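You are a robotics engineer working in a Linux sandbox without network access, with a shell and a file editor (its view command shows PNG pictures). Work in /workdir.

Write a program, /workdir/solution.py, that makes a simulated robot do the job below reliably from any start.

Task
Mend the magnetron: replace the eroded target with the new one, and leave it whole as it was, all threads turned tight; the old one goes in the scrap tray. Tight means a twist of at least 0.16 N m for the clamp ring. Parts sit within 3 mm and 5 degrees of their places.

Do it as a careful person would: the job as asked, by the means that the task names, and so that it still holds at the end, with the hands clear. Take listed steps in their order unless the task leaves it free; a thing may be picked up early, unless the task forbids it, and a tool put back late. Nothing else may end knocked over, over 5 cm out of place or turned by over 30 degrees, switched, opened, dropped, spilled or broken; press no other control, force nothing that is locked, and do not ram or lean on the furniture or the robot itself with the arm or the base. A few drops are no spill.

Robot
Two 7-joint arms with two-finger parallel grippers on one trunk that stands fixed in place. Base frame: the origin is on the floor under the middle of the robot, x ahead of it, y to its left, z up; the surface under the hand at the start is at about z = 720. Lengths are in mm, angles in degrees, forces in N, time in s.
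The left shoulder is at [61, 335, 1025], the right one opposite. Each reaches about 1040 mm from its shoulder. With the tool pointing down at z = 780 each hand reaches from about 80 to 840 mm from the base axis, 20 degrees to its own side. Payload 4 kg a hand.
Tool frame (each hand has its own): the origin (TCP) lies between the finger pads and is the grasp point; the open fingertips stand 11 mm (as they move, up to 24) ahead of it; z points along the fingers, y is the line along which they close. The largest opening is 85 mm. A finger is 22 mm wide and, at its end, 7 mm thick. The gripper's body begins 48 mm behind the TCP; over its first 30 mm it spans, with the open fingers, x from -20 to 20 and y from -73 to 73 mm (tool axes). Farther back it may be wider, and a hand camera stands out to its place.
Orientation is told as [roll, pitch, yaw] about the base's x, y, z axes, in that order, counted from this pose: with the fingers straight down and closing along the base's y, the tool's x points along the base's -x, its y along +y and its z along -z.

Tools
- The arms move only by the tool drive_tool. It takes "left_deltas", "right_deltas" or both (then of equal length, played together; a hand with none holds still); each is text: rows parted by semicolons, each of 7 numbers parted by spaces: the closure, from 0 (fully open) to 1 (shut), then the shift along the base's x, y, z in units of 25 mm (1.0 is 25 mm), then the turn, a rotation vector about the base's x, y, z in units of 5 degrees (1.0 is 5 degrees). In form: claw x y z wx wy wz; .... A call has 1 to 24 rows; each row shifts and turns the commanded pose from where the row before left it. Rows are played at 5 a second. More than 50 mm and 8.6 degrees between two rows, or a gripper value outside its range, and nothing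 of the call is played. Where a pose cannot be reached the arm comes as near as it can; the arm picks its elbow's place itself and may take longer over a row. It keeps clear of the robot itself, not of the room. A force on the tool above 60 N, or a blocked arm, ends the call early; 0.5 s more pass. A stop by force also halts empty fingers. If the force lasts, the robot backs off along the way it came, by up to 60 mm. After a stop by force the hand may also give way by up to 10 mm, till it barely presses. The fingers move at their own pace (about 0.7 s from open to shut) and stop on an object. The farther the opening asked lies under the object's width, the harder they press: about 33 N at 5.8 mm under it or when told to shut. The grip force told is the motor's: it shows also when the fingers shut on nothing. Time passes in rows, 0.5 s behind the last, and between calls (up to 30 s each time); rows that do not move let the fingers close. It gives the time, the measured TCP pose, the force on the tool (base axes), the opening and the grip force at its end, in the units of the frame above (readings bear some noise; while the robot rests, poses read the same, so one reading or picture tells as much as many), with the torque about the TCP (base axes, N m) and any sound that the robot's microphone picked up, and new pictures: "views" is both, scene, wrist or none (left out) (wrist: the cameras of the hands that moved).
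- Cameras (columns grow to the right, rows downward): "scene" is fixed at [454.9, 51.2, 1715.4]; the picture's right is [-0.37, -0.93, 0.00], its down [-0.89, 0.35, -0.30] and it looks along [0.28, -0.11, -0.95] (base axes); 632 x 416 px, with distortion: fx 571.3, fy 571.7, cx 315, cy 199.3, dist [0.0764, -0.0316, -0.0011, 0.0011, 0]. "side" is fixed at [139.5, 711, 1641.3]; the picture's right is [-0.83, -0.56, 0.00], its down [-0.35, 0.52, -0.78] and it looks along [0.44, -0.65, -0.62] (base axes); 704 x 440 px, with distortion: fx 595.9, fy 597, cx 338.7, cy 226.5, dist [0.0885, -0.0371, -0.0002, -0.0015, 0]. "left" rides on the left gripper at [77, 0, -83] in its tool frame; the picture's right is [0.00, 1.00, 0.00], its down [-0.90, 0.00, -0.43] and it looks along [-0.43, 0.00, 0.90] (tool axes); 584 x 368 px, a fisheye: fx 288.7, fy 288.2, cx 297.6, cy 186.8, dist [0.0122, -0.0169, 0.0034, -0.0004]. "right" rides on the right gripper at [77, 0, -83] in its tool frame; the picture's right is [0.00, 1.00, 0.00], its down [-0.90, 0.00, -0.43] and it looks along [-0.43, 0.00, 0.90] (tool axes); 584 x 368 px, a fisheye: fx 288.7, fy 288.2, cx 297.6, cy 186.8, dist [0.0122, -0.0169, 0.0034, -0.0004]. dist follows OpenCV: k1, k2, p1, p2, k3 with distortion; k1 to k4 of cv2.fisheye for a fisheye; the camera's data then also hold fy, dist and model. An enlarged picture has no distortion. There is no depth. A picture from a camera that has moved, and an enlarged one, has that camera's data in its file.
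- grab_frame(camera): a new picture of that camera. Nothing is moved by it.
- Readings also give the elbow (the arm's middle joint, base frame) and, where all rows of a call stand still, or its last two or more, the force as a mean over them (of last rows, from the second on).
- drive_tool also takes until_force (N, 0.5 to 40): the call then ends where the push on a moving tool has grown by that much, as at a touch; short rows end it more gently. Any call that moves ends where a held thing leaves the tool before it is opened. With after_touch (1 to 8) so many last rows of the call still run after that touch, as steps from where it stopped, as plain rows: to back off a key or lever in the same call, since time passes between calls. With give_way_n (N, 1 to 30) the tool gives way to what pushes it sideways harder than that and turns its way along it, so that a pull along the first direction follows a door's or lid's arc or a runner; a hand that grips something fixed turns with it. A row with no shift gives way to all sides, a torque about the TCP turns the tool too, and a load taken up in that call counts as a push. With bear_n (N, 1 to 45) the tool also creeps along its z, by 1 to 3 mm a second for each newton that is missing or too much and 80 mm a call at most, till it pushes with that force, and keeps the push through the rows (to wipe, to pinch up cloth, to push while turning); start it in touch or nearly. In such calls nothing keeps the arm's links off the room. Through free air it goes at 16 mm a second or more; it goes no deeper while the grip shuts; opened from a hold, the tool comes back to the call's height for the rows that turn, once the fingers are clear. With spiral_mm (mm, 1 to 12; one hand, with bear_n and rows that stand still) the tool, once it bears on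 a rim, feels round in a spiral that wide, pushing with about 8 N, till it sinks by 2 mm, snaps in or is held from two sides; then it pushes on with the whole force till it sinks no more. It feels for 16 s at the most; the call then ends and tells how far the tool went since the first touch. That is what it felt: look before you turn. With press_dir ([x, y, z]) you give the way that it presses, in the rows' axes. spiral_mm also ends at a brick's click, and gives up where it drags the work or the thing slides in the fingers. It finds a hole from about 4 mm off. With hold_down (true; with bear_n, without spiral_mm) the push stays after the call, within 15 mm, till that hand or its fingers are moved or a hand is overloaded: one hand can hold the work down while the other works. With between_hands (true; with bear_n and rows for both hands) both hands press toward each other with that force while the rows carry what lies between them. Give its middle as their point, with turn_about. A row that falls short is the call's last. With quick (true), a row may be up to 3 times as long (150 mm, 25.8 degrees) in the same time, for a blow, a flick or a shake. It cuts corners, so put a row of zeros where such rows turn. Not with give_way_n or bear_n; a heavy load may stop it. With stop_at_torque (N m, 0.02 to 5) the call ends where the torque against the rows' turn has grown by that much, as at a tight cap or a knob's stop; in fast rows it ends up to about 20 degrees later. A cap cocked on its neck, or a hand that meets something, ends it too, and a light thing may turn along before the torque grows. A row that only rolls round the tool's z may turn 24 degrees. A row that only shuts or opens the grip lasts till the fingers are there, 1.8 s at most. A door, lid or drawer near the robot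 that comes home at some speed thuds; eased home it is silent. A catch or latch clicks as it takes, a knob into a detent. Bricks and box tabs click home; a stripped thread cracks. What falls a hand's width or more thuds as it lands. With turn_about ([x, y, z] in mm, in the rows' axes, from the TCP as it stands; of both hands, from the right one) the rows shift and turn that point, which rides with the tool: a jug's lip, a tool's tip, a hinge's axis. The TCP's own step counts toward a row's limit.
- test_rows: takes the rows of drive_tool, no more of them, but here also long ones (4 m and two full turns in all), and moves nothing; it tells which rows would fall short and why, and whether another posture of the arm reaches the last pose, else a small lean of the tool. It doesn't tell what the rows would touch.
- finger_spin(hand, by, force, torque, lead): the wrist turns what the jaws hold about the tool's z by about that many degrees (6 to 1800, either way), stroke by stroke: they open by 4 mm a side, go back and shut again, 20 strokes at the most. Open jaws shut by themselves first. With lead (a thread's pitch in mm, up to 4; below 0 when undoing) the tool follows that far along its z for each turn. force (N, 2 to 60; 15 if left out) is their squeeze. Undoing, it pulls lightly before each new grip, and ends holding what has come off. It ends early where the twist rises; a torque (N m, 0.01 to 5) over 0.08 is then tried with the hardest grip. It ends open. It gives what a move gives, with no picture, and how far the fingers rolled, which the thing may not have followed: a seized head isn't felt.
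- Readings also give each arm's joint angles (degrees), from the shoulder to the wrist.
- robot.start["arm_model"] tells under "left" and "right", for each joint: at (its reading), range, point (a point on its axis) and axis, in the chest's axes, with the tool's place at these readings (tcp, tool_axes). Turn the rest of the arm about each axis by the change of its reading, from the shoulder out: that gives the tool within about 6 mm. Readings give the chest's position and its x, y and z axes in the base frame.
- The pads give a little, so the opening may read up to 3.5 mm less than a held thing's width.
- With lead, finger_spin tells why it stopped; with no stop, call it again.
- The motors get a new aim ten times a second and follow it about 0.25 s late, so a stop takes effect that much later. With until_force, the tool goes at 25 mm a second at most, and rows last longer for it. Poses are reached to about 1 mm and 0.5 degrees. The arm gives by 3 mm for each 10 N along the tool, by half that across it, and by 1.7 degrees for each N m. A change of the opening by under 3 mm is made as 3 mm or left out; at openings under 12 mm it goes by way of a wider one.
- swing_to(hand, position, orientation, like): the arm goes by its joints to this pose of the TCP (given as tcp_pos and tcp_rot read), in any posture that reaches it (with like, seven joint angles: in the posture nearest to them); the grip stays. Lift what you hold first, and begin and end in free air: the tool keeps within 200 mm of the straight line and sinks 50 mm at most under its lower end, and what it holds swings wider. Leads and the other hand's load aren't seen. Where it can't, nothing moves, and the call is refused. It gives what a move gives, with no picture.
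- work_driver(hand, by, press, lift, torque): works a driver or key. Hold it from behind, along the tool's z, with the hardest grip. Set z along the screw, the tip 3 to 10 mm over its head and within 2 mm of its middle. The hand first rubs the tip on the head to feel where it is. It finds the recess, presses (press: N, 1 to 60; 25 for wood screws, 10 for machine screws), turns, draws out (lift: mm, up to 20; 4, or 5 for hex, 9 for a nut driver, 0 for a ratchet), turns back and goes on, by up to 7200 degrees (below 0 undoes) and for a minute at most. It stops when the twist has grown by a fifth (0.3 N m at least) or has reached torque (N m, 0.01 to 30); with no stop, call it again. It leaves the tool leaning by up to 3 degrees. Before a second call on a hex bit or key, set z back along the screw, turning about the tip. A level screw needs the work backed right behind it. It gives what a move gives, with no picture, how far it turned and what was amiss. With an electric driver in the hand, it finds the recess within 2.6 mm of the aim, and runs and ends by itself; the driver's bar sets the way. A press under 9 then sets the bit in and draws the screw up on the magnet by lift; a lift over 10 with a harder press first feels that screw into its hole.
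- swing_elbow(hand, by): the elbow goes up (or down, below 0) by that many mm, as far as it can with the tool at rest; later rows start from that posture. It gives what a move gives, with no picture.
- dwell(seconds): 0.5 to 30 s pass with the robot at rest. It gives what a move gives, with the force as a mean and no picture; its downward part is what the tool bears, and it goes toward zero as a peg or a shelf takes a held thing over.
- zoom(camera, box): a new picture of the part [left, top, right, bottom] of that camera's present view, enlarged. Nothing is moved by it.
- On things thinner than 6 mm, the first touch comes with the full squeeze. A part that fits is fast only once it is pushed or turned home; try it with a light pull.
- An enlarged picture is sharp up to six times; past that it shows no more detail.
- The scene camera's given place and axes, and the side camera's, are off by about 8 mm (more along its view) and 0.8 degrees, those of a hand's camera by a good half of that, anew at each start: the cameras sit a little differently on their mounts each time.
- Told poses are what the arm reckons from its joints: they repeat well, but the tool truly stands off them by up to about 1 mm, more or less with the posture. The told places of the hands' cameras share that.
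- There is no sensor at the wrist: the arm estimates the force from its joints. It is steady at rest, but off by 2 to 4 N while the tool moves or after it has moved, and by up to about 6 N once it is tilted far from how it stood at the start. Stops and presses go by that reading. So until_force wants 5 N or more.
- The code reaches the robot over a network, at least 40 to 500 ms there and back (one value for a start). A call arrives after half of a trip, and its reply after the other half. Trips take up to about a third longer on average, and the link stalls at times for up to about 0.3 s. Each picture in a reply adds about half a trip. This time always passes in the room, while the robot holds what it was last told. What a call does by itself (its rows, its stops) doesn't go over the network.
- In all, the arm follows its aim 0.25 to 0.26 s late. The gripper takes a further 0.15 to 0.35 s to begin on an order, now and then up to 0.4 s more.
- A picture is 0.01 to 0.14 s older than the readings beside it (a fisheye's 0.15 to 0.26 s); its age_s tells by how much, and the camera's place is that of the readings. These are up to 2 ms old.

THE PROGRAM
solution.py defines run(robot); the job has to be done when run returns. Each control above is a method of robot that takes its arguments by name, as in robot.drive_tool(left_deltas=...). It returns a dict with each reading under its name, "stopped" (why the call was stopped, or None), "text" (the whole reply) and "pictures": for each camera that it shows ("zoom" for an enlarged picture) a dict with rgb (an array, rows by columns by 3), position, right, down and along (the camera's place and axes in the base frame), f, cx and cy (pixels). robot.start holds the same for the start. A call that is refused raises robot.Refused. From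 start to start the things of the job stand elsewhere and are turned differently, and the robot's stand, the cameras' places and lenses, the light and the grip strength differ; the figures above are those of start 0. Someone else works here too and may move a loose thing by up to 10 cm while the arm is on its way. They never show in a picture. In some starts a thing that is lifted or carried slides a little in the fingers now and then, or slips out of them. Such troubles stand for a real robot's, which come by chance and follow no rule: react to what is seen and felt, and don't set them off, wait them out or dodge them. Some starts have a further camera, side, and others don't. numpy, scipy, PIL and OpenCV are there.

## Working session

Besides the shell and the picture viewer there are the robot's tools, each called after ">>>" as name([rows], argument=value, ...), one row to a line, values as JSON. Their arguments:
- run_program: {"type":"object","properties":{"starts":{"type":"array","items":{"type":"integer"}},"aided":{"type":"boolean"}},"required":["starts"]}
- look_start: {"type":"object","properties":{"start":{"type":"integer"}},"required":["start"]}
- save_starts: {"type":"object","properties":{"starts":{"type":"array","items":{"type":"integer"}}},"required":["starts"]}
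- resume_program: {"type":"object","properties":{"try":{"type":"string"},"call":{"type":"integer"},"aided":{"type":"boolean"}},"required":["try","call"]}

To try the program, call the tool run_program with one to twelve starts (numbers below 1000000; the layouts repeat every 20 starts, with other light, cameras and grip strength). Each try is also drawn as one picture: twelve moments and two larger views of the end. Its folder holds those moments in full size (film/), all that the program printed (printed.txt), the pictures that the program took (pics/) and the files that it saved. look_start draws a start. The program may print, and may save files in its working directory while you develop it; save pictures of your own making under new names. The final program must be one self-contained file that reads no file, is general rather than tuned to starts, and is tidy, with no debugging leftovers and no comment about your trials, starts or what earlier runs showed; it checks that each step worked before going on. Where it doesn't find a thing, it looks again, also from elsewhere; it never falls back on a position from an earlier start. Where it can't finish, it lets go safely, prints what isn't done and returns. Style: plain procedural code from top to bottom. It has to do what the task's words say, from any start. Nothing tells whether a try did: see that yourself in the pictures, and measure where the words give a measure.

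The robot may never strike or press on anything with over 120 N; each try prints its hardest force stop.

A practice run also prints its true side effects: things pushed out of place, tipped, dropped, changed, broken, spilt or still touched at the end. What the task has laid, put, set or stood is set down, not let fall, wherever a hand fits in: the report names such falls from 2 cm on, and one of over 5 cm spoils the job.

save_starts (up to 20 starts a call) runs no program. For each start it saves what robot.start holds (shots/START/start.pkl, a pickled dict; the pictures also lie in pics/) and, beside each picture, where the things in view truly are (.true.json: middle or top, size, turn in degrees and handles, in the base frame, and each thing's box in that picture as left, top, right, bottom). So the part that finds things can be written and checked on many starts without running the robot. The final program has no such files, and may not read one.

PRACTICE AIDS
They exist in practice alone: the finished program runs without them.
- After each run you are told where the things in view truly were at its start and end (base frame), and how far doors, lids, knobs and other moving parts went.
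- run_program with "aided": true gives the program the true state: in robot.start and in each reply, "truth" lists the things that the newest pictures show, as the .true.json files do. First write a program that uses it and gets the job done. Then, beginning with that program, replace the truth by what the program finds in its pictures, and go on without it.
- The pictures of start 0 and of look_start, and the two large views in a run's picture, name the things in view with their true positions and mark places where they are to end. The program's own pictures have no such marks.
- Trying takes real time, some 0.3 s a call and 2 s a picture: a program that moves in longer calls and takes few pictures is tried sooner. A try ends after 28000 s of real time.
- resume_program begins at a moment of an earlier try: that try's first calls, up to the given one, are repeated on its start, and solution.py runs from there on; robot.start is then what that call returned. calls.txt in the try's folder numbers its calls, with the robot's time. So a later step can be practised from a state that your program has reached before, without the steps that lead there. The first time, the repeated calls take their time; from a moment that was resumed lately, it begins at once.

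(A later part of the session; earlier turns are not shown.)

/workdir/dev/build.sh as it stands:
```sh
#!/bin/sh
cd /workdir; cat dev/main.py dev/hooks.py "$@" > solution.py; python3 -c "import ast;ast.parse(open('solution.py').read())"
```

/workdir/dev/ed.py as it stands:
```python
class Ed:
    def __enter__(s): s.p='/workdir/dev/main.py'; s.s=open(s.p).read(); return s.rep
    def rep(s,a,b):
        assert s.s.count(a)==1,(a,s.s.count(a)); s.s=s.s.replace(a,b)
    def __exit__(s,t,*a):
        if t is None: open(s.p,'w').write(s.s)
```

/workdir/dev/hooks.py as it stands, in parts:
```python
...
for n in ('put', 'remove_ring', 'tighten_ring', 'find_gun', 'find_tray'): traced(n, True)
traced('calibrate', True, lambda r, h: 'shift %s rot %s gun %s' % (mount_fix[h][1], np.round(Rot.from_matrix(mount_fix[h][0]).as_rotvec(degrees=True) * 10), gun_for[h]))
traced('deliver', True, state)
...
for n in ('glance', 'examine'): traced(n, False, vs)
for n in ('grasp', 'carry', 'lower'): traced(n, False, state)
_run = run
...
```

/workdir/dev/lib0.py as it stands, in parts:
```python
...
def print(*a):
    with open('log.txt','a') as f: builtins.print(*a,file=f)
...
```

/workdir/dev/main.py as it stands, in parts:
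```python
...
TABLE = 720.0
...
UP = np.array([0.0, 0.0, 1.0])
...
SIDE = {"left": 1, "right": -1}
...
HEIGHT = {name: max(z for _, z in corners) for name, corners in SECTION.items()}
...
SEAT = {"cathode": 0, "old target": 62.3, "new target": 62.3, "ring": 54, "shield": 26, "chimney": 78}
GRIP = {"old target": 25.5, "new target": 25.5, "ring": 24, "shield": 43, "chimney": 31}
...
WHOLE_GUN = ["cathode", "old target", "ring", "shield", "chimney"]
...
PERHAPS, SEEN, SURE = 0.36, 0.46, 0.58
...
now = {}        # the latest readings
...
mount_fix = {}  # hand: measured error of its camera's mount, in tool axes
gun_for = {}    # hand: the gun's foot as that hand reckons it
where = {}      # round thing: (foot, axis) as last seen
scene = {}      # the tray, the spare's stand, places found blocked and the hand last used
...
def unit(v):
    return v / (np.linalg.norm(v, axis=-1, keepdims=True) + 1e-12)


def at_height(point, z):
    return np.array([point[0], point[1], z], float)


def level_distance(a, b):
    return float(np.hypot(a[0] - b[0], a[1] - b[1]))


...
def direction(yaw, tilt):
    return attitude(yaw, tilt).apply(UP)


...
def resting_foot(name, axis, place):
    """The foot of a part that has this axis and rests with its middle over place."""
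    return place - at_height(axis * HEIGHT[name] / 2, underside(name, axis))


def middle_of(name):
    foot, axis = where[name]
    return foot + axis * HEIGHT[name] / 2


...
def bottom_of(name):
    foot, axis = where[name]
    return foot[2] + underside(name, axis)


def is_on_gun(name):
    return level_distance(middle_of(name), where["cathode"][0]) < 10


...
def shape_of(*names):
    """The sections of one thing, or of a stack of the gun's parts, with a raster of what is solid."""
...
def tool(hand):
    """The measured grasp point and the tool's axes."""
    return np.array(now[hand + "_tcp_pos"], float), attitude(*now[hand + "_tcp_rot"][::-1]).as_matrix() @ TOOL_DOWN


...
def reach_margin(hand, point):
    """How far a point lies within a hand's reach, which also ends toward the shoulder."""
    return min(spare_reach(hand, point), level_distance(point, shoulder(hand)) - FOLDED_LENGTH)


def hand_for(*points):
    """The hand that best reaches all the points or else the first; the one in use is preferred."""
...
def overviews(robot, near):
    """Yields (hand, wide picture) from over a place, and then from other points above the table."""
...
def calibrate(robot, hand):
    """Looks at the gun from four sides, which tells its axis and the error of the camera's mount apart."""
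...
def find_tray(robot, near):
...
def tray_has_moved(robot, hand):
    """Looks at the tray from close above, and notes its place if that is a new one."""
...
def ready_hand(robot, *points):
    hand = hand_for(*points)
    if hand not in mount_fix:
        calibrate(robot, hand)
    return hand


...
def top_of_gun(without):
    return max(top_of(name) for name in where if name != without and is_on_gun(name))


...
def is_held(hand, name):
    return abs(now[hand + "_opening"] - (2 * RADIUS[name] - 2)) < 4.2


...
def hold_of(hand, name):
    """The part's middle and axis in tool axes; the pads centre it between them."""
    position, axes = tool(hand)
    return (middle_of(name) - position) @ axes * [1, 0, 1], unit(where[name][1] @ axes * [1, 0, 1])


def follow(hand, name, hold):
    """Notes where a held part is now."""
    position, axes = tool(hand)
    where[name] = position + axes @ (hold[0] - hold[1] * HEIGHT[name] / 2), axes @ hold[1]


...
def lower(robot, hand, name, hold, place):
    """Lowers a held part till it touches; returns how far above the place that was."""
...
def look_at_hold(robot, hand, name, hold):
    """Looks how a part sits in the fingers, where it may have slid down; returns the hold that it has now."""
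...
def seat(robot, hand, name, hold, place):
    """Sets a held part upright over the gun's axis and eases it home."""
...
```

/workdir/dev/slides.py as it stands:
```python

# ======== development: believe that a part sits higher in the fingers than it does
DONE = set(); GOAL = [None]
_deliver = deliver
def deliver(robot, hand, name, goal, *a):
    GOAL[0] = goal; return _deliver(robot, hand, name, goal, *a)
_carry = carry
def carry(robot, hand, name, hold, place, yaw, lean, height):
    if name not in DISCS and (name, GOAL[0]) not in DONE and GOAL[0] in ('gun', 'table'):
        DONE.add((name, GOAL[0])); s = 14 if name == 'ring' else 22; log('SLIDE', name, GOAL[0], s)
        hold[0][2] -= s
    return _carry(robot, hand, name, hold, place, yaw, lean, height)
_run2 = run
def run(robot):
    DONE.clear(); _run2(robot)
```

```bash
cd /workdir && cat > dev/e30.py <<'E'
from ed import Ed
with Ed() as rep:
    rep('''    for wanted in (points, points[:1]):
        margin = {hand: min(reach_margin(hand, point) for point in wanted) for hand in SIDE}
        able = [hand for hand in SIDE if margin[hand] > 0]
        if able:
            return max(able, key=lambda hand: margin[hand] + 110 * (hand == scene["hand"]))
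    return max(SIDE, key=margin.get)
''','''    for wanted in (points, points[:1]):
        margin = {hand: min(reach_margin(hand, point) for point in wanted) for hand in mount_fix or SIDE}
        able = [hand for hand in margin if margin[hand] > 0]
        if able:
            return max(able, key=lambda hand: margin[hand] + 110 * (hand == scene["hand"]))
    return max(margin, key=margin.get)
''')
    rep('''    shape = shape_of("cathode", *(name for name in GRIP if name in where and is_on_gun(name)))
    gun, half''','''    shape = shape_of(*WHOLE_GUN)
    gun, half''')
    rep('''    if len(views) < 3:
        raise RuntimeError("the %s hand's camera cannot make out the magnetron" % hand)
''','''    if len(views) < 3:
        return
''')
    rep('''    if abs(rows @ solution - sides).max() > 4:
        raise RuntimeError("the %s hand's views of the magnetron do not agree" % hand)
    mount_fix[hand], gun_for[hand] = (turn, solution[:3]), at_height(solution[3:], TABLE)
    for name in [name for name in where if is_on_gun(name)]:
        where[name] = at_height(gun_for[hand], where[name][0][2]), UP
''','''    if abs(rows @ solution - sides).max() < 4:
        mount_fix[hand], gun_for[hand] = (turn, solution[:3]), at_height(solution[3:], TABLE)
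        note_whole_gun(np.mean(list(gun_for.values()), 0))
''')
    rep('''def find_gun(robot):
''','''def note_whole_gun(place):
    for name in WHOLE_GUN:
        where[name] = at_height(place, TABLE + SEAT[name]), UP


def find_gun(robot):
''')
    rep('''                for name in WHOLE_GUN:
                    where[name] = at_height(foot, TABLE + SEAT[name]), UP
                return
''','''                note_whole_gun(foot)
                return
''')
    rep('''def ready_hand(robot, *points):
    hand = hand_for(*points)
    if hand not in mount_fix:
        calibrate(robot, hand)
    return hand


''','')
    rep('''    gun = where["cathode"][0]
    near = middle_of(name) if name in where else gun
    if name in where:
        hand = ready_hand(robot, near, goal)
''','''    near = middle_of(name if name in where else "cathode")
    if name in where:
        hand = hand_for(near, goal)
''')
    rep("hand = ready_hand(robot, place, goal)","hand = hand_for(place, goal)")
    rep('''    """Yields the places where pictures from high above seem to show a part."""
''','''    """Yields the gun if a part was lost beside it, then the places where pictures from high above seem to show it."""
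''')
    rep('''    gun = where["cathode"][0]
    for hand, pic in overviews(robot, near):
        found = []
''','''    gun = where["cathode"][0]
    if 20 < level_distance(near, gun) < 100:
        yield gun
    for hand, pic in overviews(robot, near):
        found = []
''')
    rep('''    gun = gun_for.get(hand, where["cathode"][0])
    if goal == "gun":''','''    gun = gun_for.get(hand, where["cathode"][0])
    if goal == "gun":''')
    rep('''    find_gun(robot)
    gun = where["cathode"][0]
    ready_hand(robot, gun)
    find_tray(robot, gun)
''','''    find_gun(robot)
    for hand in 2 * sorted(SIDE, key=lambda one: one != scene["hand"]):
        if hand not in mount_fix:
            calibrate(robot, hand)
    if not mount_fix:
        raise RuntimeError("neither hand's camera can make out the magnetron from close by")
    gun = where["cathode"][0]
    find_tray(robot, gun)
''')
    rep('''    """Looks how a part sits in the fingers, where it may have slid down; returns the hold that it has now."""
''','''    """Looks how a part sits in the fingers, where it may have slid down; returns its hold now, or None if unseen."""
''')
    rep('''    if score > PERHAPS:
        position, axes = tool(hand)
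        axis = unit(axis @ axes * [1, 0, 1])
        hold = (foot - position) @ axes + axis * HEIGHT[name] / 2, axis
    follow(hand, name, hold)
    return hold
''','''    if score < SEEN:
        return None
    position, axes = tool(hand)
    axis = unit(axis @ axes * [1, 0, 1])
    hold = (foot - position) @ axes + axis * HEIGHT[name] / 2, axis
    follow(hand, name, hold)
    return hold
''')
    rep('''def look_at_hold(robot, hand, name, hold):''','''def look_at_hold(robot, hand, name):''')
    rep('''    hold = look_at_hold(robot, hand, name, hold)
    yaw, askew''','''    yaw, askew''')
    rep('''    """Takes a held part to goal, or to a free place if that is taken, and lets go; returns whether it was set down."""
    hold = hold_of(hand, name)
    for _ in range(3):
''','''    """Takes a held part to goal and lets go; returns whether it was set down.

    If the place is taken, or the part has shifted too far in the fingers, it goes to a free place on the table.
    """
    hold, clearance = hold_of(hand, name), 15
    for _ in range(4):
''')
    rep("top_of_gun(name) + 9)","top_of_gun(name) + clearance)")
    rep('''        if goal == "gun":
            seat(robot, hand, name, hold, place)
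            break
        if goal == "tray" and tray_has_moved(robot, hand):
            continue
        if abs(lower(robot, hand, name, hold, place)) < 8 or not is_held(hand, name):
            break
        hold = look_at_hold(robot, hand, name, hold)
        if bottom_of(name) < place[2] + 6:
            break
        scene["blocked"].append((*place[:2], 30, TABLE + 60))
''','''        if goal == "gun":
            seen_hold = look_at_hold(robot, hand, name)
            if seen_hold:
                hold = seen_hold
                seat(robot, hand, name, hold, place)
                break
            goal, clearance = "table", 35
        elif goal != "tray" or not tray_has_moved(robot, hand):
            if abs(lower(robot, hand, name, hold, place)) < 8 or not is_held(hand, name):
                break
            seen_hold = look_at_hold(robot, hand, name)
            hold = seen_hold or hold
            if not seen_hold or bottom_of(name) < place[2] + 6:
                break
            scene["blocked"].append((*place[:2], 30, TABLE + 60))
''')
    rep('''        where[name] = at_height(middle_of(name), TABLE + 20), direction(0, 90)
''','''        lying = direction(0, 90)
        where[name] = resting_foot(name, lying, at_height(middle_of(name), TABLE)), lying
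''')
E
PYTHONPATH=dev python3 dev/e30.py && sed -n '/^def deliver/,/^def has_arrived/p' dev/main.py && sed -i "s/traced('calibrate', True, lambda r, h: 'shift/traced('calibrate', True, lambda r, h: h in mount_fix and 'shift/; s/for n in ('grasp', 'carry', 'lower'): traced(n, False, state)/for n in ('grasp', 'carry', 'lower', 'look_at_hold'): traced(n, False, state)/" dev/hooks.py && awk 'length>120' dev/main.py
```

```text
def deliver(robot, hand, name, goal, yaw, lean=0):
    """Takes a held part to goal and lets go; returns whether it was set down.

    If the place is taken, or the part has shifted too far in the fingers, it goes to a free place on the table.
    """
    hold, clearance = hold_of(hand, name), 15
    for _ in range(4):
        place = place_for(hand, name, goal)
        stays = level_distance(place, middle_of(name)) < 25 and goal == "turning place"
        height = TABLE + 25 if stays else max(TABLE + 70, top_of_gun(name) + clearance)
        if not carry(robot, hand, name, hold, place, within_wrist(hand, place, yaw), lean, height):
            break
        if goal == "gun":
            seen_hold = look_at_hold(robot, hand, name)
            if seen_hold:
                hold = seen_hold
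                seat(robot, hand, name, hold, place)
                break
            goal, clearance = "table", 35
        elif goal != "tray" or not tray_has_moved(robot, hand):
            if abs(lower(robot, hand, name, hold, place)) < 8 or not is_held(hand, name):
                break
            seen_hold = look_at_hold(robot, hand, name)
            hold = seen_hold or hold
            if not seen_hold or bottom_of(name) < place[2] + 6:
                break
            scene["blocked"].append((*place[:2], 30, TABLE + 60))
    is_set_down = is_held(hand, name)
    if is_set_down:
        if bottom_of(name) > place[2] + 8 and not now["stopped"]:
            go(robot, hand, at_height(aim[hand], TABLE + 15), step=3, until_force=8)
            follow(hand, name, hold)
    else:
        now.update(robot.dwell(seconds=2))
        lying = direction(0, 90)
        where[name] = resting_foot(name, lying, at_height(middle_of(name), TABLE)), lying
    let_go(robot, hand, name)
    return is_set_down


def has_arrived(robot, hand, name, goal):
```

```bash
cd /workdir && for s in 80 81 82; do grep -A2 "SLIDE\|  pic" runs/025_start$s/log.txt | grep "^ *[0-9.]*       *match_near" | sed 's/  */ /g' | cut -c1-150 | head -12; done; sh dev/build.sh dev/slides.py
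```

```text
(no output)
```

>>> run_program(starts=[80,81,82,83], aided=true)

```text
start 80: the program ran to its end; ended at 1140 s after 540 calls; force stops 0; side effects: none; picture: runs/028_start80/film.png
truly, at the start (base frame, mm): target middle [590.0, -210.0, 748.0], turned -90.0 degrees; ground shield middle [600.0, -40.0, 775.0], turned -90.0 degrees; gun chimney middle [600.0, -40.0, 815.0], turned -90.0 degrees; clamp ring middle [600.0, -40.0, 784.0], turned -90.0 degrees; eroded target middle [600.0, -40.0, 786.0], turned -90.0 degrees; scrap top [746.0, -127.0, 724.0], turned -90.0 degrees; coated wafer middle [555.0, -450.0, 755.0], turned 0.0 degrees; dummy wafer middle [585.0, -450.0, 755.0], turned 0.0 degrees; baffle disc middle [615.0, -450.0, 755.0], turned 0.0 degrees; coated wafer middle [645.0, -450.0, 755.0], turned 0.0 degrees; coated wafer middle [675.0, -450.0, 755.0], turned 0.0 degrees; scrap tray middle [746.0, -127.0, 732.0], turned -90.0 degrees; thumb nut middle [555.0, 310.0, 726.0], turned -90.0 degrees; thumb nut middle [555.0, 375.0, 726.0], turned -90.0 degrees; sulfur crucible middle [750.0, -525.0, 731.0], turned -84.0 degrees
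truly, at the end (base frame, mm): target middle [600.0, -40.0, 786.0], turned -95.0 degrees; ground shield middle [600.0, -40.0, 775.0], turned -33.0 degrees; gun chimney middle [600.0, -40.0, 815.0], turned 164.0 degrees; clamp ring middle [600.0, -40.0, 784.0], turned -97.0 degrees; eroded target middle [733.0, -130.0, 728.0], turned -90.0 degrees; scrap top [746.0, -127.0, 724.0], turned -90.0 degrees; coated wafer middle [555.0, -450.0, 755.0], turned 0.0 degrees; dummy wafer middle [585.0, -450.0, 755.0], turned 0.0 degrees; ceramic insulator middle [555.0, 445.0, 729.0], turned -90.0 degrees; thumb nut middle [555.0, 375.0, 726.0], turned -90.0 degrees; baffle disc middle [615.0, -450.0, 755.0], turned 0.0 degrees; ceramic insulator middle [555.0, 505.0, 729.0], turned -90.0 degrees; thumb nut middle [555.0, 310.0, 726.0], turned -90.0 degrees; coated wafer middle [645.0, -450.0, 755.0], turned 0.0 degrees; emitter block middle [630.0, 455.0, 727.0], turned -86.0 degrees; coated wafer middle [675.0, -450.0, 755.0], turned 0.0 degrees
The magnetron has its new target and is whole again; the eroded one is in the scrap tray.

start 81: the program ran to its end; ended at 1019 s after 466 calls; force stops 0; side effects: none; picture: runs/028_start81/film.png
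truly, at the start (base frame, mm): target middle [640.0, -260.0, 748.0], turned -90.0 degrees; ground shield middle [650.0, -90.0, 775.0], turned -90.0 degrees; gun chimney middle [650.0, -90.0, 815.0], turned -90.0 degrees; clamp ring middle [650.0, -90.0, 784.0], turned -90.0 degrees; eroded target middle [650.0, -90.0, 786.0], turned -90.0 degrees; scrap top [678.0, 34.0, 724.0], turned -105.0 degrees; thumb nut middle [605.0, 260.0, 726.0], turned -90.0 degrees; scrap tray middle [678.0, 34.0, 732.0], turned -105.0 degrees; thumb nut middle [605.0, 325.0, 726.0], turned -90.0 degrees; water cap middle [690.0, 290.0, 731.0], turned -90.0 degrees
truly, at the end (base frame, mm): target middle [650.0, -90.0, 786.0], turned -90.0 degrees; ground shield middle [651.0, -90.0, 775.0], turned -139.0 degrees; gun chimney middle [651.0, -90.0, 815.0], turned -163.0 degrees; clamp ring middle [650.0, -90.0, 784.0], turned -76.0 degrees; eroded target middle [666.0, 26.0, 728.0], turned -90.0 degrees; scrap top [678.0, 34.0, 724.0], turned -105.0 degrees; coated wafer middle [605.0, -500.0, 755.0], turned 0.0 degrees; ceramic insulator middle [605.0, 455.0, 729.0], turned -90.0 degrees; dummy wafer middle [635.0, -500.0, 755.0], turned 0.0 degrees; ceramic insulator middle [605.0, 395.0, 729.0], turned -90.0 degrees; thumb nut middle [605.0, 325.0, 726.0], turned -90.0 degrees; baffle disc middle [665.0, -500.0, 755.0], turned 0.0 degrees; thumb nut middle [605.0, 260.0, 726.0], turned -90.0 degrees; coated wafer middle [695.0, -500.0, 755.0], turned 0.0 degrees; emitter block middle [680.0, 405.0, 727.0], turned -86.0 degrees; coated wafer middle [725.0, -500.0, 755.0], turned 0.0 degrees
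The magnetron has its new target and is whole again; the eroded one is in the scrap tray.

start 82: the program ran to its end; ended at 965 s after 474 calls; force stops 0; side effects: none; picture: runs/028_start82/film.png
truly, at the start (base frame, mm): target middle [590.0, -60.0, 748.0], turned -90.0 degrees; ground shield middle [600.0, 110.0, 775.0], turned -90.0 degrees; gun chimney middle [600.0, 110.0, 815.0], turned -90.0 degrees; clamp ring middle [600.0, 110.0, 784.0], turned -90.0 degrees; eroded target middle [600.0, 110.0, 786.0], turned -90.0 degrees; scrap top [604.0, 247.0, 724.0], turned -95.0 degrees; coated wafer middle [555.0, -300.0, 755.0], turned 0.0 degrees; dummy wafer middle [585.0, -300.0, 755.0], turned 0.0 degrees; baffle disc middle [615.0, -300.0, 755.0], turned 0.0 degrees; thumb nut middle [555.0, 460.0, 726.0], turned -90.0 degrees; coated wafer middle [645.0, -300.0, 755.0], turned 0.0 degrees; scrap tray middle [604.0, 247.0, 732.0], turned -95.0 degrees; coated wafer middle [675.0, -300.0, 755.0], turned 0.0 degrees; thumb nut middle [555.0, 525.0, 726.0], turned -90.0 degrees; water cap middle [640.0, 490.0, 731.0], turned -90.0 degrees
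truly, at the end (base frame, mm): target middle [600.0, 110.0, 786.0], turned -90.0 degrees; ground shield middle [601.0, 110.0, 775.0], turned -72.0 degrees; gun chimney middle [600.0, 110.0, 815.0], turned -57.0 degrees; clamp ring middle [600.0, 110.0, 784.0], turned -80.0 degrees; eroded target middle [604.0, 244.0, 728.0], turned -85.0 degrees; scrap top [604.0, 247.0, 724.0], turned -95.0 degrees; coated wafer middle [555.0, -300.0, 755.0], turned 0.0 degrees; thumb nut middle [555.0, 460.0, 726.0], turned -90.0 degrees; dummy wafer middle [585.0, -300.0, 755.0], turned 0.0 degrees; thumb nut middle [555.0, 525.0, 726.0], turned -90.0 degrees; baffle disc middle [615.0, -300.0, 755.0], turned 0.0 degrees; ceramic insulator middle [555.0, 595.0, 729.0], turned -90.0 degrees; water cap middle [640.0, 490.0, 731.0], turned -90.0 degrees; coated wafer middle [645.0, -300.0, 755.0], turned 0.0 degrees; coated wafer middle [675.0, -300.0, 755.0], turned 0.0 degrees; ceramic insulator middle [555.0, 655.0, 729.0], turned -90.0 degrees
The magnetron has its new target and is whole again; the eroded one is in the scrap tray.

start 83: the program ran to its end; ended at 755 s after 428 calls; force stops 0; side effects: none; picture: runs/028_start83/film.png
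truly, at the start (base frame, mm): target middle [540.0, -210.0, 748.0], turned -90.0 degrees; ground shield middle [550.0, -40.0, 775.0], turned -90.0 degrees; gun chimney middle [550.0, -40.0, 815.0], turned -90.0 degrees; clamp ring middle [550.0, -40.0, 784.0], turned -90.0 degrees; eroded target middle [550.0, -40.0, 786.0], turned -90.0 degrees; scrap top [533.0, 149.0, 724.0], turned -65.0 degrees; scrap tray middle [533.0, 149.0, 732.0], turned -65.0 degrees; thumb nut middle [505.0, 310.0, 726.0], turned -90.0 degrees; water cap middle [590.0, 340.0, 731.0], turned -90.0 degrees; thumb nut middle [505.0, 375.0, 726.0], turned -90.0 degrees; ceramic insulator middle [505.0, 445.0, 729.0], turned -90.0 degrees; emitter block middle [580.0, 455.0, 727.0], turned -86.0 degrees; pole piece middle [705.0, 425.0, 758.0], turned 90.0 degrees; magnetron leaflet middle [840.0, 18.0, 853.0], turned -86.0 degrees; coated wafer middle [505.0, -450.0, 755.0], turned 0.0 degrees; ceramic insulator middle [505.0, 505.0, 729.0], turned -90.0 degrees
truly, at the end (base frame, mm): target middle [550.0, -40.0, 786.0], turned -90.0 degrees; ground shield middle [551.0, -40.0, 775.0], turned 4.0 degrees; gun chimney middle [551.0, -39.0, 815.0], turned -120.0 degrees; clamp ring middle [550.0, -40.0, 784.0], turned -87.0 degrees; eroded target middle [533.0, 146.0, 728.0], turned -90.0 degrees; scrap top [533.0, 149.0, 724.0], turned -65.0 degrees; coated wafer middle [505.0, -450.0, 755.0], turned 0.0 degrees; dummy wafer middle [535.0, -450.0, 755.0], turned 0.0 degrees; baffle disc middle [565.0, -450.0, 755.0], turned 0.0 degrees; ceramic insulator middle [505.0, 445.0, 729.0], turned -90.0 degrees; thumb nut middle [505.0, 375.0, 726.0], turned -90.0 degrees; ceramic insulator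 middle [505.0, 505.0, 729.0], turned -90.0 degrees; coated wafer middle [595.0, -450.0, 755.0], turned 0.0 degrees; thumb nut middle [505.0, 310.0, 726.0], turned -90.0 degrees; coated wafer middle [625.0, -450.0, 755.0], turned 0.0 degrees; emitter block middle [580.0, 455.0, 727.0], turned -86.0 degrees
The magnetron has its new target and is whole again; the eroded one is in the scrap tray.
```

```bash
cd /workdir && for s in 80 81 82 83; do echo == $s; grep "SLIDE\|look_at_hold\|> deliver\|lower \|examine\|!!\|calibrate ->" runs/028_start$s/log.txt | sed 's/  */ /g' | cut -c1-135 | head -70; done | head -150
```

```text
== 80
 39.4 calibrate -> None shift [-3.2 2.0 1.3] rot [ 3.0 1.0 -0.0] gun [600.0 -39.9 720.0] 
 48.7 !! play left {} None err 3.0 aim [ 420.0 430.0 1050.0 30.0 0.0 0.0] [13.5, 10.2, 35.3, 95.7, -6.3, 76.1, 173.2]
 75.1 calibrate -> None shift [-3.7 2.0 2.0] rot [ 3.0 -3.0 -0.0] gun [599.9 -39.3 720.0] 
 104.0 examine right new target [ 589.9 -209.1 748.0] -> True mid [ 590.0 -209.0 748.0] T0.0@-153 TRUE [590.0, -210.0, 748.0] tilt 0 
 119.8 > deliver right chimney table 0.00
 119.8 SLIDE chimney table 22
 130.1 lower right chimney ([ 0.1 -0.0 -7.7],T179.8@-180) [470.0 -39.6 720.0] -> 27.00 op 55.2 F [-0.4, -0.8, 0.2] p [469.8, -38.9, 756
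 131.4 look_at_hold right chimney -> None op 55.2 F [-0.3, -0.7, 0.2] p [469.9, -38.9, 756.4] r [0.0, -0.1, -0.2] j7 118.1 
 149.5 examine right chimney [471.1 -39.2 756.1] -> True mid [471.8 -38.9 737.0] T0.4@-53 TRUE [472.0, -40.0, 737.0] tilt 0 
 165.0 > deliver right shield table 0.00
 165.0 SLIDE shield table 22
 169.9 !! play right {} stopped in row 6 (right hand): the held thing left the tool; the commanded pose is now the measured one err 0.0
 185.2 examine right shield [551.6 19.1 749.6] -> False mid [551.6 19.1 749.6] T90.0@0 TRUE [437.0, 142.0, 750.0] tilt 90 
 200.3 examine right shield [600.0 -39.6 720.0] -> False mid [551.6 19.1 749.6] T90.0@0 TRUE [437.0, 142.0, 750.0] tilt 90 
 241.6 examine right shield [714.3 -82.2 773.4] -> False mid [551.6 19.1 749.6] T90.0@0 TRUE [437.0, 142.0, 750.0] tilt 90 
 256.2 examine right shield [ 565.0 -328.9 769.6] -> False mid [551.6 19.1 749.6] T90.0@0 TRUE [437.0, 142.0, 750.0] tilt 90 
 294.6 examine right shield [ 568.4 -332.9 770.4] -> False mid [551.6 19.1 749.6] T90.0@0 TRUE [437.0, 142.0, 750.0] tilt 90 
 309.0 examine right shield [ 540.4 -264.5 745.4] -> False mid [551.6 19.1 749.6] T90.0@0 TRUE [437.0, 142.0, 750.0] tilt 90 
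 327.7 examine left shield [540.4 263.2 762.1] -> False mid [551.6 19.1 749.6] T90.0@0 TRUE [437.0, 142.0, 750.0] tilt 90 
 366.6 examine left shield [426.3 128.2 776.2] -> True mid [437.2 142.5 749.2] T90.2@-39 TRUE [437.0, 142.0, 750.0] tilt 90 
 380.2 > deliver left shield turning place 242.12
 397.1 lower left shield ([ 0.4 -0.0 7.2],T89.8@0) [410.0 150.4 720.0] -> -0.62 op 58.8 F [2.1, 0.8, -2.7] p [410.8, 149.6, 756.3] r [0
 410.6 examine left shield [411.0 150.0 749.1] -> True mid [413.9 148.3 749.5] T89.9@62 TRUE [414.0, 148.0, 750.0] tilt 90 
 423.5 > deliver left shield turning place 62.05 -40
 434.3 lower left shield ([ 5.0 -0.0 13.4],T140.1@-180) [410.0 150.4 720.0] -> 0.34 op 58.4 F [0.7, 0.1, -0.7] p [408.3, 146.4, 763.1] 
 531.8 > deliver left ring table 255.00
 531.8 SLIDE ring table 14
 541.7 lower left ring ([ 0.1 -0.0 1.0],T179.9@-180) [520.0 60.4 720.0] -> 17.98 op 49.1 F [1.5, 1.1, 1.1] p [520.3, 60.6, 748.7] r [0.
 543.0 look_at_hold left ring -> ([ 0.1 -0.1 18.7],T179.7@0) op 49.1 F [1.6, 1.0, 0.7] p [520.3, 60.4, 748.7] r [0.0, 0.1, -105.0] j7 -
 582.8 > deliver right old target tray 0.00
 598.3 lower right old target ([ 0.2 -0.0 21.8],T179.8@180) [ 732.7 -129.9 724.0] -> 0.03 op 37.9 F [-1.4, 0.1, 1.9] p [732.7, -129.1, 
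 623.2 > deliver right new target gun 0.00
 631.1 look_at_hold right new target -> ([-0.1 0.0 22.7],T179.6@0) op 37.9 F [-0.8, -1.9, -1.2] p [598.2, -39.9, 824.8] r [0.2, 0.2, 0.
 637.8 lower right new target ([-0.1 0.0 22.7],T179.6@0) [599.9 -39.3 782.3] -> 0.62 op 37.9 F [-0.9, -0.1, 0.7] p [600.2, -39.4, 809.8
 643.5 !! play right {'bear_n': 10, 'spiral_mm': 3, 'press_dir': [0, 0, -1]} stopped in row 2 (right hand): it sank and bears again, or
 666.4 > deliver right ring gun 0.00
 666.4 SLIDE ring gun 14
 674.4 look_at_hold right ring -> ([-0.5 -0.0 15.0],T179.8@0) op 49.1 F [-0.4, -0.1, -1.6] p [599.3, -39.7, 815.5] r [-0.1, -0.1, 0.0] 
 681.0 lower right ring ([-0.5 -0.0 15.0],T179.8@0) [599.9 -39.3 780.0] -> 0.42 op 49.1 F [-1.5, -1.1, 0.4] p [599.4, -39.3, 805.2] r [
 810.6 > deliver right shield gun 0.00
 810.6 SLIDE shield gun 22
 819.0 !! play right {} None err 6.7 aim [599.5 -39.3 830.0 0.0 0.0 0.0] [20.4, 53.0, -17.5, 64.8, 15.2, 63.8, 142.5]
 820.3 look_at_hold right shield -> None op 58.4 F [-3.8, 2.3, 6.3] p [597.2, -35.9, 835.3] r [0.5, -0.1, 0.4] j7 142.6 
 822.5 !! play right {'until_force': 25} None err 6.8 aim [597.2 -35.9 849.9 0.4 -0.1 0.0] [20.6, 52.7, -17.4, 63.6, 15.4, 65.9, 142.6]
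 825.2 !! play right {} None err 7.9 aim [519.5 60.4 850.0 0.0 0.0 0.0] [31.9, 51.6, -17.4, 66.2, 15.5, 64.8, 130.1]
 832.1 lower right shield ([-0.5 -0.0 -8.4],T179.4@-180) [520.0 60.4 720.0] -> 21.09 op 58.4 F [-0.9, -0.6, -1.7] p [519.0, 59.1, 762.2
 833.5 look_at_hold right shield -> None op 58.4 F [-0.7, -0.5, -2.4] p [519.0, 59.3, 762.3] r [-0.1, 0.2, -0.1] j7 128.5 
 851.8 examine right shield [519.5 59.4 770.5] -> True mid [514.8 57.8 749.8] T90.1@0 TRUE [515.0, 57.0, 750.0] tilt 90 
 867.5 > deliver right shield turning place -58.41
 885.5 lower right shield ([-0.1 0.0 7.5],T90.1@-180) [ 330.0 -169.6 720.0] -> 0.24 op 58.8 F [-1.2, -1.0, -2.5] p [330.2, -170.5, 757.
 896.3 examine right shield [ 330.3 -170.6 749.9] -> True mid [ 335.6 -169.1 749.1] T88.3@-58 TRUE [335.0, -170.0, 750.0] tilt 90 
 909.1 > deliver right shield turning place -58.31 -40
 919.9 lower right shield ([ 6.0 -0.0 13.7],T140.1@-180) [ 330.0 -169.6 720.0] -> -0.28 op 58.8 F [-1.0, -0.3, -3.2] p [327.0, -165.9, 
 940.5 > deliver right shield gun 0.00
 951.6 look_at_hold right shield -> ([-0.5 -0.1 14.2],T179.9@-180) op 58.8 F [-0.3, -0.8, -3.2] p [598.6, -40.2, 854.0] r [0.1, 0.0, 0.
 960.8 lower right shield ([-0.5 -0.1 14.2],T179.9@-180) [599.9 -39.3 746.0] -> 0.78 op 58.8 F [-0.8, -1.1, -1.1] p [599.3, -38.7, 790.
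 982.3 > deliver right chimney gun 0.00
 982.3 SLIDE chimney gun 22
 991.2 look_at_hold right chimney -> None op 54.7 F [-2.4, -0.5, 2.6] p [600.5, -40.7, 828.2] r [0.2, 0.1, -0.1] j7 123.8 
1005.8 lower right chimney ([ 0.7 0.0 -8.4],T180.0@180) [470.0 -39.6 720.0] -> 15.59 op 54.7 F [-2.0, -1.8, 0.9] p [470.5, -40.3, 744.2
1007.2 look_at_hold right chimney -> None op 54.7 F [-1.9, -1.7, 0.5] p [470.6, -40.2, 744.2] r [0.2, 0.1, 0.0] j7 100.8 
1025.0 examine right chimney [470.0 -40.3 752.3] -> True mid [450.5 -34.6 745.9] T85.0@1 TRUE [451.0, -36.0, 746.0] tilt 85 
1037.7 > deliver right chimney turning place -47.19
1054.6 lower right chimney ([0.5 0.0 6.5],T90.0@180) [380.0 -39.6 720.0] -> -1.33 op 54.0 F [-1.0, -0.7, 0.1] p [380.8, -40.1, 753.2] r
1065.3 examine right chimney [380.4 -39.7 746.7] -> True mid [394.5 -26.5 746.0] T85.3@-42 TRUE [395.0, -28.0, 746.0] tilt 85 
1079.1 > deliver right chimney turning place -42.92 -40
1090.1 lower right chimney ([ 5.4 -0.0 14.0],T140.0@180) [380.0 -29.6 720.0] -> -1.08 op 55.2 F [-1.6, -0.8, 0.1] p [376.7, -26.6, 750.
1111.0 > deliver right chimney gun 0.00
1121.3 look_at_hold right chimney -> ([ 0.2 0.6 17.5],T179.9@-180) op 55.2 F [-1.2, -2.8, -1.4] p [600.3, -39.8, 852.6] r [0.1, 0.0, 0.
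1128.3 lower right chimney ([ 0.2 0.6 17.5],T179.9@-180) [599.9 -39.3 798.0] -> 0.35 op 55.2 F [-2.0, -1.5, 0.7] p [600.2, -39.3, 832.9
== 81
 39.8 calibrate -> None shift [ 4.8 1.0 -3.4] rot [ 1.0 -0.0 -0.0] gun [650.0 -90.1 720.0] 
 76.8 calibrate -> None shift [ 1.1 -1.5 3.9] rot [ 1.0 -5.0 -0.0] gun [650.1 -91.6 720.0] 
 107.7 examine right new target [ 638.6 -261.7 747.7] -> True mid [ 639.6 -261.3 748.0] T0.0@-123 TRUE [640.0, -260.0, 748.0] tilt 0 
 125.0 > deliver right chimney table 0.00
 125.0 SLIDE chimney table 22
 135.5 lower right chimney ([-0.0 0.0 -7.7],T179.9@0) [520.1 -90.8 720.0] -> 26.90 op 55.1 F [0.5, -1.5, 1.5] p [520.3, -91.6, 756.2] r
 137.0 look_at_hold right chimney -> None op 55.1 F [0.6, -1.4, 1.2] p [519.4, -91.8, 756.7] r [0.0, 0.1, -0.2] j7 126.9 
 156.2 examine right chimney [520.5 -92.4 761.8] -> True mid [525.5 -90.2 736.2] T0.1@51 TRUE [525.0, -89.0, 737.0] tilt 0 
 174.4 > deliver right shield table 0.00
 174.4 SLIDE shield table 22
 185.8 lower right shield ([-0.2 0.0 -9.1],T179.9@0) [540.1 19.2 720.0] -> 36.85 op 58.5 F [0.4, -0.5, -1.7] p [539.8, 19.4, 777.1] r [
 187.4 look_at_hold right shield -> None op 58.5 F [-0.1, -0.2, -1.5] p [539.1, 19.0, 777.5] r [0.1, 0.2, 0.2] j7 119.5 
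 207.0 examine right shield [540.8 19.6 784.5] -> True mid [555.8 18.7 748.8] T0.3@-15 TRUE [555.0, 20.0, 749.0] tilt 0 
 300.1 > deliver right ring table -15.00
 300.1 SLIDE ring table 14
 311.4 lower right ring ([ 0.9 -0.0 1.3],T180.0@-180) [ 500.1 -190.8 720.0] -> 16.04 op 49.7 F [-2.5, -0.9, 3.3] p [501.2, -190.8, 747.
 313.0 look_at_hold right ring -> ([ 0.1 0.1 16.9],T179.6@0) op 49.7 F [-2.4, -0.8, 2.8] p [501.2, -190.8, 747.0] r [-0.2, 0.4, -14.9] 
 338.8 > deliver right old target tray 0.00
 355.2 lower right old target ([ 0.2 -0.0 21.0],T179.8@180) [666.9 24.1 724.0] -> 0.53 op 38.0 F [-2.5, -1.5, 1.0] p [667.4, 23.9, 749.
 383.3 > deliver right new target gun -4.76
 391.7 look_at_hold right new target -> ([ 0.2 0.1 22.4],T179.7@0) op 37.7 F [-1.7, -1.5, 0.2] p [648.7, -91.1, 826.5] r [0.2, 0.2, -4.
 399.4 lower right new target ([ 0.2 0.1 22.4],T179.7@0) [650.1 -91.6 782.3] -> -0.24 op 37.7 F [-1.1, -0.2, 1.8] p [650.2, -91.5, 808.
 424.9 examine right ring [ 501.1 -191.1 729.8] -> False mid [ 501.1 -191.1 729.8] T0.1@47 TRUE [553.0, -199.0, 730.0] tilt 0 
 450.6 examine right ring [ 553.1 -200.9 729.5] -> True mid [ 553.6 -200.9 728.6] T1.0@74 TRUE [553.0, -199.0, 730.0] tilt 0 
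 464.1 > deliver right ring gun 0.00
 464.1 SLIDE ring gun 14
 474.2 look_at_hold right ring -> ([ 0.6 0.1 11.8],T180.0@-180) op 49.7 F [-0.1, -1.5, 1.4] p [649.6, -91.7, 815.3] r [-0.3, -0.2, 0.0]
 482.7 lower right ring ([ 0.6 0.1 11.8],T180.0@-180) [650.1 -91.6 780.0] -> 0.54 op 49.7 F [-0.7, -0.5, 2.4] p [650.7, -91.4, 802.1] r
 614.8 > deliver right shield gun 0.00
 614.8 SLIDE shield gun 22
 621.6 !! play right {} None err 6.0 aim [650.3 -91.6 829.4 0.0 0.0 0.0] [14.9, 56.9, -17.2, 56.2, 15.4, 68.7, 149.7]
 623.0 look_at_hold right shield -> None op 58.5 F [-1.1, -2.0, 7.5] p [652.5, -91.4, 835.1] r [0.1, -0.1, -0.2] j7 149.7 
 625.6 !! play right {'until_force': 25} None err 7.2 aim [652.5 -91.4 849.3 -0.2 -0.1 0.0] [15.0, 56.4, -17.3, 55.7, 15.3, 69.9, 149.6
 628.8 !! play right {} None err 7.1 aim [540.2 19.2 849.4 0.0 0.0 0.0] [28.0, 50.3, -16.7, 68.9, 14.5, 62.9, 134.7]
 635.8 lower right shield ([ 0.2 -0.0 -8.9],T179.7@-180) [540.1 19.2 720.0] -> 22.02 op 58.5 F [-1.3, -0.4, -0.6] p [540.2, 20.4, 762.5
 637.2 look_at_hold right shield -> None op 58.5 F [-1.2, -0.2, -1.1] p [540.2, 20.5, 762.6] r [-0.1, 0.2, 0.3] j7 133.3 
 656.8 examine right shield [540.4 20.8 771.4] -> True mid [539.5 22.5 749.3] T90.0@0 TRUE [539.0, 24.0, 750.0] tilt 90 
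 672.1 > deliver right shield turning place -41.70
 688.5 lower right shield ([0.1 0.0 6.8],T90.2@180) [430.1 79.2 720.0] -> -0.32 op 58.8 F [-1.5, -1.7, -0.2] p [429.7, 79.3, 756.2] r [
 700.6 examine right shield [429.7 79.4 749.4] -> True mid [428.4 78.2 749.1] T89.9@-42 TRUE [428.0, 79.0, 750.0] tilt 90 
 714.1 > deliver right shield turning place -42.00 -40
 726.0 lower right shield ([ 4.9 -0.0 13.7],T140.2@180) [430.1 79.2 720.0] -> 0.37 op 58.5 F [-0.3, -0.5, -1.7] p [426.4, 82.2, 763.4] 
 747.2 > deliver right shield gun 0.00
 758.2 look_at_hold right shield -> ([ 0.4 0.4 14.1],T179.8@-180) op 58.8 F [-1.0, -0.7, -2.1] p [650.0, -90.9, 852.1] r [-0.3, -0.1, 0
 767.9 lower right shield ([ 0.4 0.4 14.1],T179.8@-180) [650.1 -91.6 746.0] -> 0.62 op 58.8 F [-0.7, -0.7, 0.6] p [650.1, -92.0, 790.1]
 791.7 > deliver right chimney gun 0.00
 791.7 SLIDE chimney gun 22
 800.1 look_at_hold right chimney -> None op 54.9 F [-2.5, -1.4, 4.9] p [649.9, -91.8, 828.5] r [0.1, 0.1, 0.1] j7 136.8 
 814.9 lower right chimney ([-0.9 0.0 -8.6],T179.9@180) [520.1 -90.8 720.0] -> 16.33 op 54.9 F [0.5, -0.3, 2.6] p [519.3, -91.4, 744.8]
 816.4 look_at_hold right chimney -> None op 54.9 F [0.5, -0.3, 2.6] p [519.3, -91.3, 745.0] r [0.1, 0.0, 0.0] j7 116.2 
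 835.5 examine right chimney [520.4 -91.2 753.1] -> True mid [494.4 -90.6 745.4] T85.1@12 TRUE [494.0, -89.0, 746.0] tilt 85 
 849.5 > deliver right chimney turning place -56.51
 857.4 !! play right {} stopped in row 8 (right hand): the held thing left the tool; the commanded pose is now the measured one err 0.0
 872.6 examine right chimney [443.4 -90.6 748.0] -> False mid [443.4 -90.6 748.0] T90.0@0 TRUE [543.0, -125.0, 737.0] tilt 180 
 895.6 examine right chimney [ 543.9 -127.4 735.6] -> True mid [ 543.3 -126.6 736.4] T179.8@-33 TRUE [543.0, -125.0, 737.0] tilt 180 
 908.2 > deliver right chimney turning place -64.09
 926.0 lower right chimney ([ 0.5 0.0 14.0],T0.1@180) [ 440.1 -150.8 720.0] -> -0.62 op 53.3 F [-1.0, -1.6, 1.6] p [439.2, -152.0, 750.
 937.3 examine right chimney [ 438.9 -151.5 736.4] -> True mid [ 439.0 -151.5 736.5] T179.9@-85 TRUE [439.0, -150.0, 737.0] tilt 180 
 950.6 > deliver right chimney turning place -64.09 -40
 958.7 !! play right {'until_force': 8} stopped in row 1 (right hand): the held thing left the tool; the commanded pose is now the meas
 958.7 lower right chimney ([-7.6 -0.0 13.2],T50.2@-180) [ 440.1 -150.8 720.0] -> 23.67 op 0.0 F [-1.8, -0.1, 2.2] p [432.9, -138.1, 77
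 976.9 examine right chimney [ 439.1 -151.0 748.0] -> True mid [ 434.7 -150.0 736.4] T0.2@94 TRUE [435.0, -149.0, 737.0] tilt 0 
 989.0 > deliver right chimney gun 0.00
 999.9 look_at_hold right chimney -> ([ 0.5 -0.1 13.9],T179.8@180) op 54.9 F [-2.4, -0.3, 2.0] p [650.6, -92.1, 851.6] r [0.3, -0.1, 0.
1007.8 lower right chimney ([ 0.5 -0.1 13.9],T179.8@180) [650.1 -91.6 798.0] -> 0.46 op 54.9 F [-1.8, -1.5, 3.2] p [651.2, -91.8, 829.4
== 82
 36.7 calibrate -> None shift [0.8 3.1 0.9] rot [-4.0 -6.0 -0.0] gun [600.8 110.3 720.0] 
 73.0 calibrate -> None shift [-5.3 1.0 3.2] rot [-1.0 -1.0 0.0] gun [599.5 110.3 720.0] 
 109.7 examine left new target [591.3 -60.3 746.9] -> True mid [590.8 -59.8 748.0] T0.0@164 TRUE [590.0, -60.0, 748.0] tilt 0 
 126.7 > deliver left chimney table 0.00
 126.7 SLIDE chimney table 22
 137.0 lower left chimney ([-1.1 0.0 -7.4],T179.9@180) [470.2 110.3 720.0] -> 26.50 op 55.2 F [-1.4, -2.0, 1.0] p [469.9, 110.6, 756.2]
 138.3 look_at_hold left chimney -> None op 55.2 F [-1.3, -2.0, 0.9] p [470.1, 110.5, 756.4] r [0.0, 0.0, 0.1] j7 103.3 
 156.0 examine left chimney [471.9 110.4 762.0] -> True mid [472.1 110.8 737.0] T0.2@-6 TRUE [471.0, 111.0, 737.0] tilt 0 
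 171.1 > deliver left shield table 0.00
 171.1 SLIDE shield table 22
 182.2 lower left shield ([ 0.4 0.0 -9.1],T179.9@-180) [510.2 10.3 720.0] -> 31.91 op 58.3 F [-2.2, -2.2, -0.5] p [510.4, 9.6, 772.1] r
 183.5 look_at_hold left shield -> None op 58.3 F [-2.1, -2.2, -0.7] p [510.5, 9.5, 772.3] r [0.0, -0.2, 0.1] j7 106.0 
```

```bash
cd /workdir && cp dev/main.py dev/main_v4.py && python3 - <<'E'
import ast,re
s=open('dev/main.py').read(); t=ast.parse(s)
names=[n.name for n in t.body if isinstance(n,ast.FunctionDef)]
for n in t.body:
    if isinstance(n,ast.Assign):
        names+=[x.id for tg in n.targets for x in ast.walk(tg) if isinstance(x,ast.Name)]
print('used once:',[n for n in names if len(re.findall(r'\b%s\b'%n,s))<2])
for f in [n for n in t.body if isinstance(n,ast.FunctionDef)]:
    loads={x.id for x in ast.walk(f) if isinstance(x,ast.Name) and isinstance(x.ctx,ast.Load)}
    stores={x.id for x in ast.walk(f) if isinstance(x,ast.Name) and isinstance(x.ctx,ast.Store)}|{a.arg for a in f.args.args}
    u=stores-loads-{'_'}
    if u: print(f.name,'unused',u)
print([ (i+1,l) for i,l in enumerate(s.split('\n')) if re.search(r'truth|open\(|pickle|debug|trial|start \d|TODO',l)])
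E
grep -n "^ *#" dev/main.py; sed -n '/^def note_whole_gun/,/^def find_tray/p;/^def places_to_examine/,/^# ----/p;/^def look_round/,$p' dev/main.py
```

```text
used once: ['run']
find_tray unused {'hand'}
[]
21:# Joint angles of a stowed arm.
24:# Half sections of the round things, as corners (radius, height above the foot). Each corner shows as a circle,
25:# so the old target has two more, for the edges of its eroded track.
36:# Hues of the copper and brass parts.
40:# Height of each foot above the table in the whole gun, and of the grasp point above the foot.
47:# A part is turned over by taking it at the first lean and setting it down at the second.
49:# Shares of an outline that a picture has to show for a thing to count as perhaps there, there, surely there.
51:# How far from an outline its edges are sought, round by round.
64:# ---------------------------------------------------------------- geometry
129:# ---------------------------------------------------------------- finding outlines in pictures
183:    # Each direction of edge counts alike, so that parallel lines alone make no match.
312:        # The shield mirrors what is round it, so less of its outline shows.
375:    # The black fingers, and what lies outside the picture, count neither way.
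388:# ---------------------------------------------------------------- moving the hands
516:# ---------------------------------------------------------------- looking
672:# ---------------------------------------------------------------- room for the hand
752:# ---------------------------------------------------------------- handling a part
944:# ---------------------------------------------------------------- the clamp ring
1019:# ---------------------------------------------------------------- the job
def note_whole_gun(place):
    for name in WHOLE_GUN:
        where[name] = at_height(place, TABLE + SEAT[name]), UP


def find_gun(robot):
    shape = shape_of(*WHOLE_GUN)
    for hand, pic in overviews(robot, np.array([560.0, 0.0, TABLE])):
        for place in likely_places(pic, shape, [(np.zeros(3), UP)], 3):
            close = close_up(robot, hand, place, 85)
            score, foot, axis = match_near([close], shape, at_height(place, TABLE), UP, 12, 10)
            if score > PERHAPS and tilt_of(axis) < 5:
                note_whole_gun(foot)
                return
    raise RuntimeError("the magnetron is not to be seen")


def calibrate(robot, hand):
    """Looks at the gun from four sides, which tells its axis and the error of the camera's mount apart."""
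    shape = shape_of(*WHOLE_GUN)
    gun, half = where["cathode"][0], shape["height"] / 2
    views = []
    for yaw in (0, 90, 180, 270):
        travel(robot, hand, gun, EXAMINE_Z, yaw * SIDE[hand])
        score, foot, axis = match_near([close_up(robot, hand, gun + half * UP, 80)], shape, gun, UP, 24, 12)
        position, axes = tool(hand)
        if score > PERHAPS:
            views.append((position, axes, axes.T @ (foot + half * axis - position), axes.T @ axis))
    if len(views) < 3:
        return
    seen_up, true_up = unit(sum(view[3] for view in views)), unit(sum(view[1].T @ UP for view in views))
    turn = Rot.from_rotvec(np.cross(seen_up, true_up)).as_matrix()
    rows = np.concatenate([np.hstack([axes, -np.eye(3)[:, :2]]) for _, axes, _, _ in views])
    sides = np.concatenate([(TABLE + half) * UP - position - axes @ turn @ seen for position, axes, seen, _ in views])
    solution = np.linalg.lstsq(rows, sides, rcond=None)[0]
    if abs(rows @ solution - sides).max() < 4:
        mount_fix[hand], gun_for[hand] = (turn, solution[:3]), at_height(solution[3:], TABLE)
        note_whole_gun(np.mean(list(gun_for.values()), 0))


def find_tray(robot, near):
def places_to_examine(robot, name, near):
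    """Yields the gun if a part was lost beside it, then the places where pictures from high above seem to show it."""
    poses = [(resting_foot(name, axis, np.zeros(3)), axis) for axis in resting_axes(name)]
    poses.append((STAND_HEIGHT * UP, UP))
    gun = where["cathode"][0]
    if 20 < level_distance(near, gun) < 100:
        yield gun
    for hand, pic in overviews(robot, near):
        found = []
        for place in likely_places(pic, shape_of(name), poses, 8):
            is_known = any(level_distance(place, middle_of(other)) < 20 for other in where if other != name)
            if not is_known and place[0] < max(gun[0] + 150, scene["tray"][0][0] + 70) and len(found) < 4:
                found.append(identify([close_up(robot, hand, place, 75)], name, place))
                if found[-1][0] > SURE:
                    break
        yield from (foot + axis * HEIGHT[name] / 2 for score, foot, axis in best_first(found) if score > PERHAPS)


def locate(robot, name, goal):
    """Finds a part, first where it was last seen; returns the hand that is over it and is to take it to goal."""
    near = middle_of(name if name in where else "cathode")
    if name in where:
        hand = hand_for(near, goal)
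        if glance(robot, hand, name) or examine(robot, hand, name, near):
            return hand
    for place in places_to_examine(robot, name, near):
        hand = hand_for(place, goal)
        if examine(robot, hand, name, place):
            return hand
    raise RuntimeError("the %s is not to be seen" % name)


# ---------------------------------------------------------------- room for the hand
def look_round(robot):
    """Finds the gun, the scrap tray and the new target."""
    for hand in SIDE:
        stow(robot, hand)
    find_gun(robot)
    for hand in 2 * sorted(SIDE, key=lambda one: one != scene["hand"]):
        if hand not in mount_fix:
            calibrate(robot, hand)
    if not mount_fix:
        raise RuntimeError("neither hand's camera can make out the magnetron from close by")
    gun = where["cathode"][0]
    find_tray(robot, gun)
    locate(robot, "new target", gun)
    foot = where["new target"][0]
    scene["stand"] = [(*foot[:2], 26, TABLE + 4), (*foot[:2], 13, foot[2])]


def stand_back(robot):
    """Sets down whatever is still in the fingers and takes the hand away."""
    hand = scene["hand"]
    if hand:
        if claw[hand] == 1 and now[hand + "_opening"] > 10:
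            go(robot, hand, at_height(aim[hand], TABLE + 15), step=2, until_force=6)
            set_fingers(robot, hand, min(85, now[hand + "_opening"] + 14))
        stow(robot, hand)


def run(robot):
    for state in (mount_fix, gun_for, where):
        state.clear()
    now.update(robot.start)
    scene.update(hand=None, stand=[], blocked=[])
    for hand in SIDE:
        take_up_aim(hand, 0)
        claw[hand] = 0
        mount[hand] = robot.start["pictures"][hand], *tool(hand)
    to_do = ["open the gun", "put the eroded target in the scrap tray", "fit the new target and tighten the clamp ring",
             "put back the ground shield", "put back the chimney"]
    try:
        look_round(robot)
        put(robot, "chimney", "table")
        put(robot, "shield", "table")
        remove_ring(robot)
        to_do.pop(0)
        put(robot, "old target", "tray")
        to_do.pop(0)
        clamp_new_target(robot)
        to_do.pop(0)
        put(robot, "shield", "gun")
        to_do.pop(0)
        put(robot, "chimney", "gun")
        print("The magnetron has its new target and is whole again; the eroded one is in the scrap tray.")
    except (RuntimeError, robot.Refused) as trouble:
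        print("Stopped: %s. Not done: %s." % (trouble, "; ".join(to_do)))
    stand_back(robot)
```

```bash
cd /workdir && PYTHONPATH=dev python3 - <<'E'
from ed import Ed
with Ed() as rep:
    rep('''    for hand, pic in overviews(robot, near):
        score, middle, yaw = match_tray''','''    for _, pic in overviews(robot, near):
        score, middle, yaw = match_tray''')
    rep('''    """Looks at the gun from four sides, which tells its axis and the error of the camera's mount apart."""
''','''    """Looks at the gun from four sides, which tells its axis and the error of the camera's mount apart.

    Both are noted only if the views agree; a hand without them is not used for the job.
    """
''')
E
cp dev/main.py solution.py && python3 -c "import ast;ast.parse(open('solution.py').read())" && md5sum solution.py
```

```text
95e91aebd3410773af720cc4fe821777  solution.py
```

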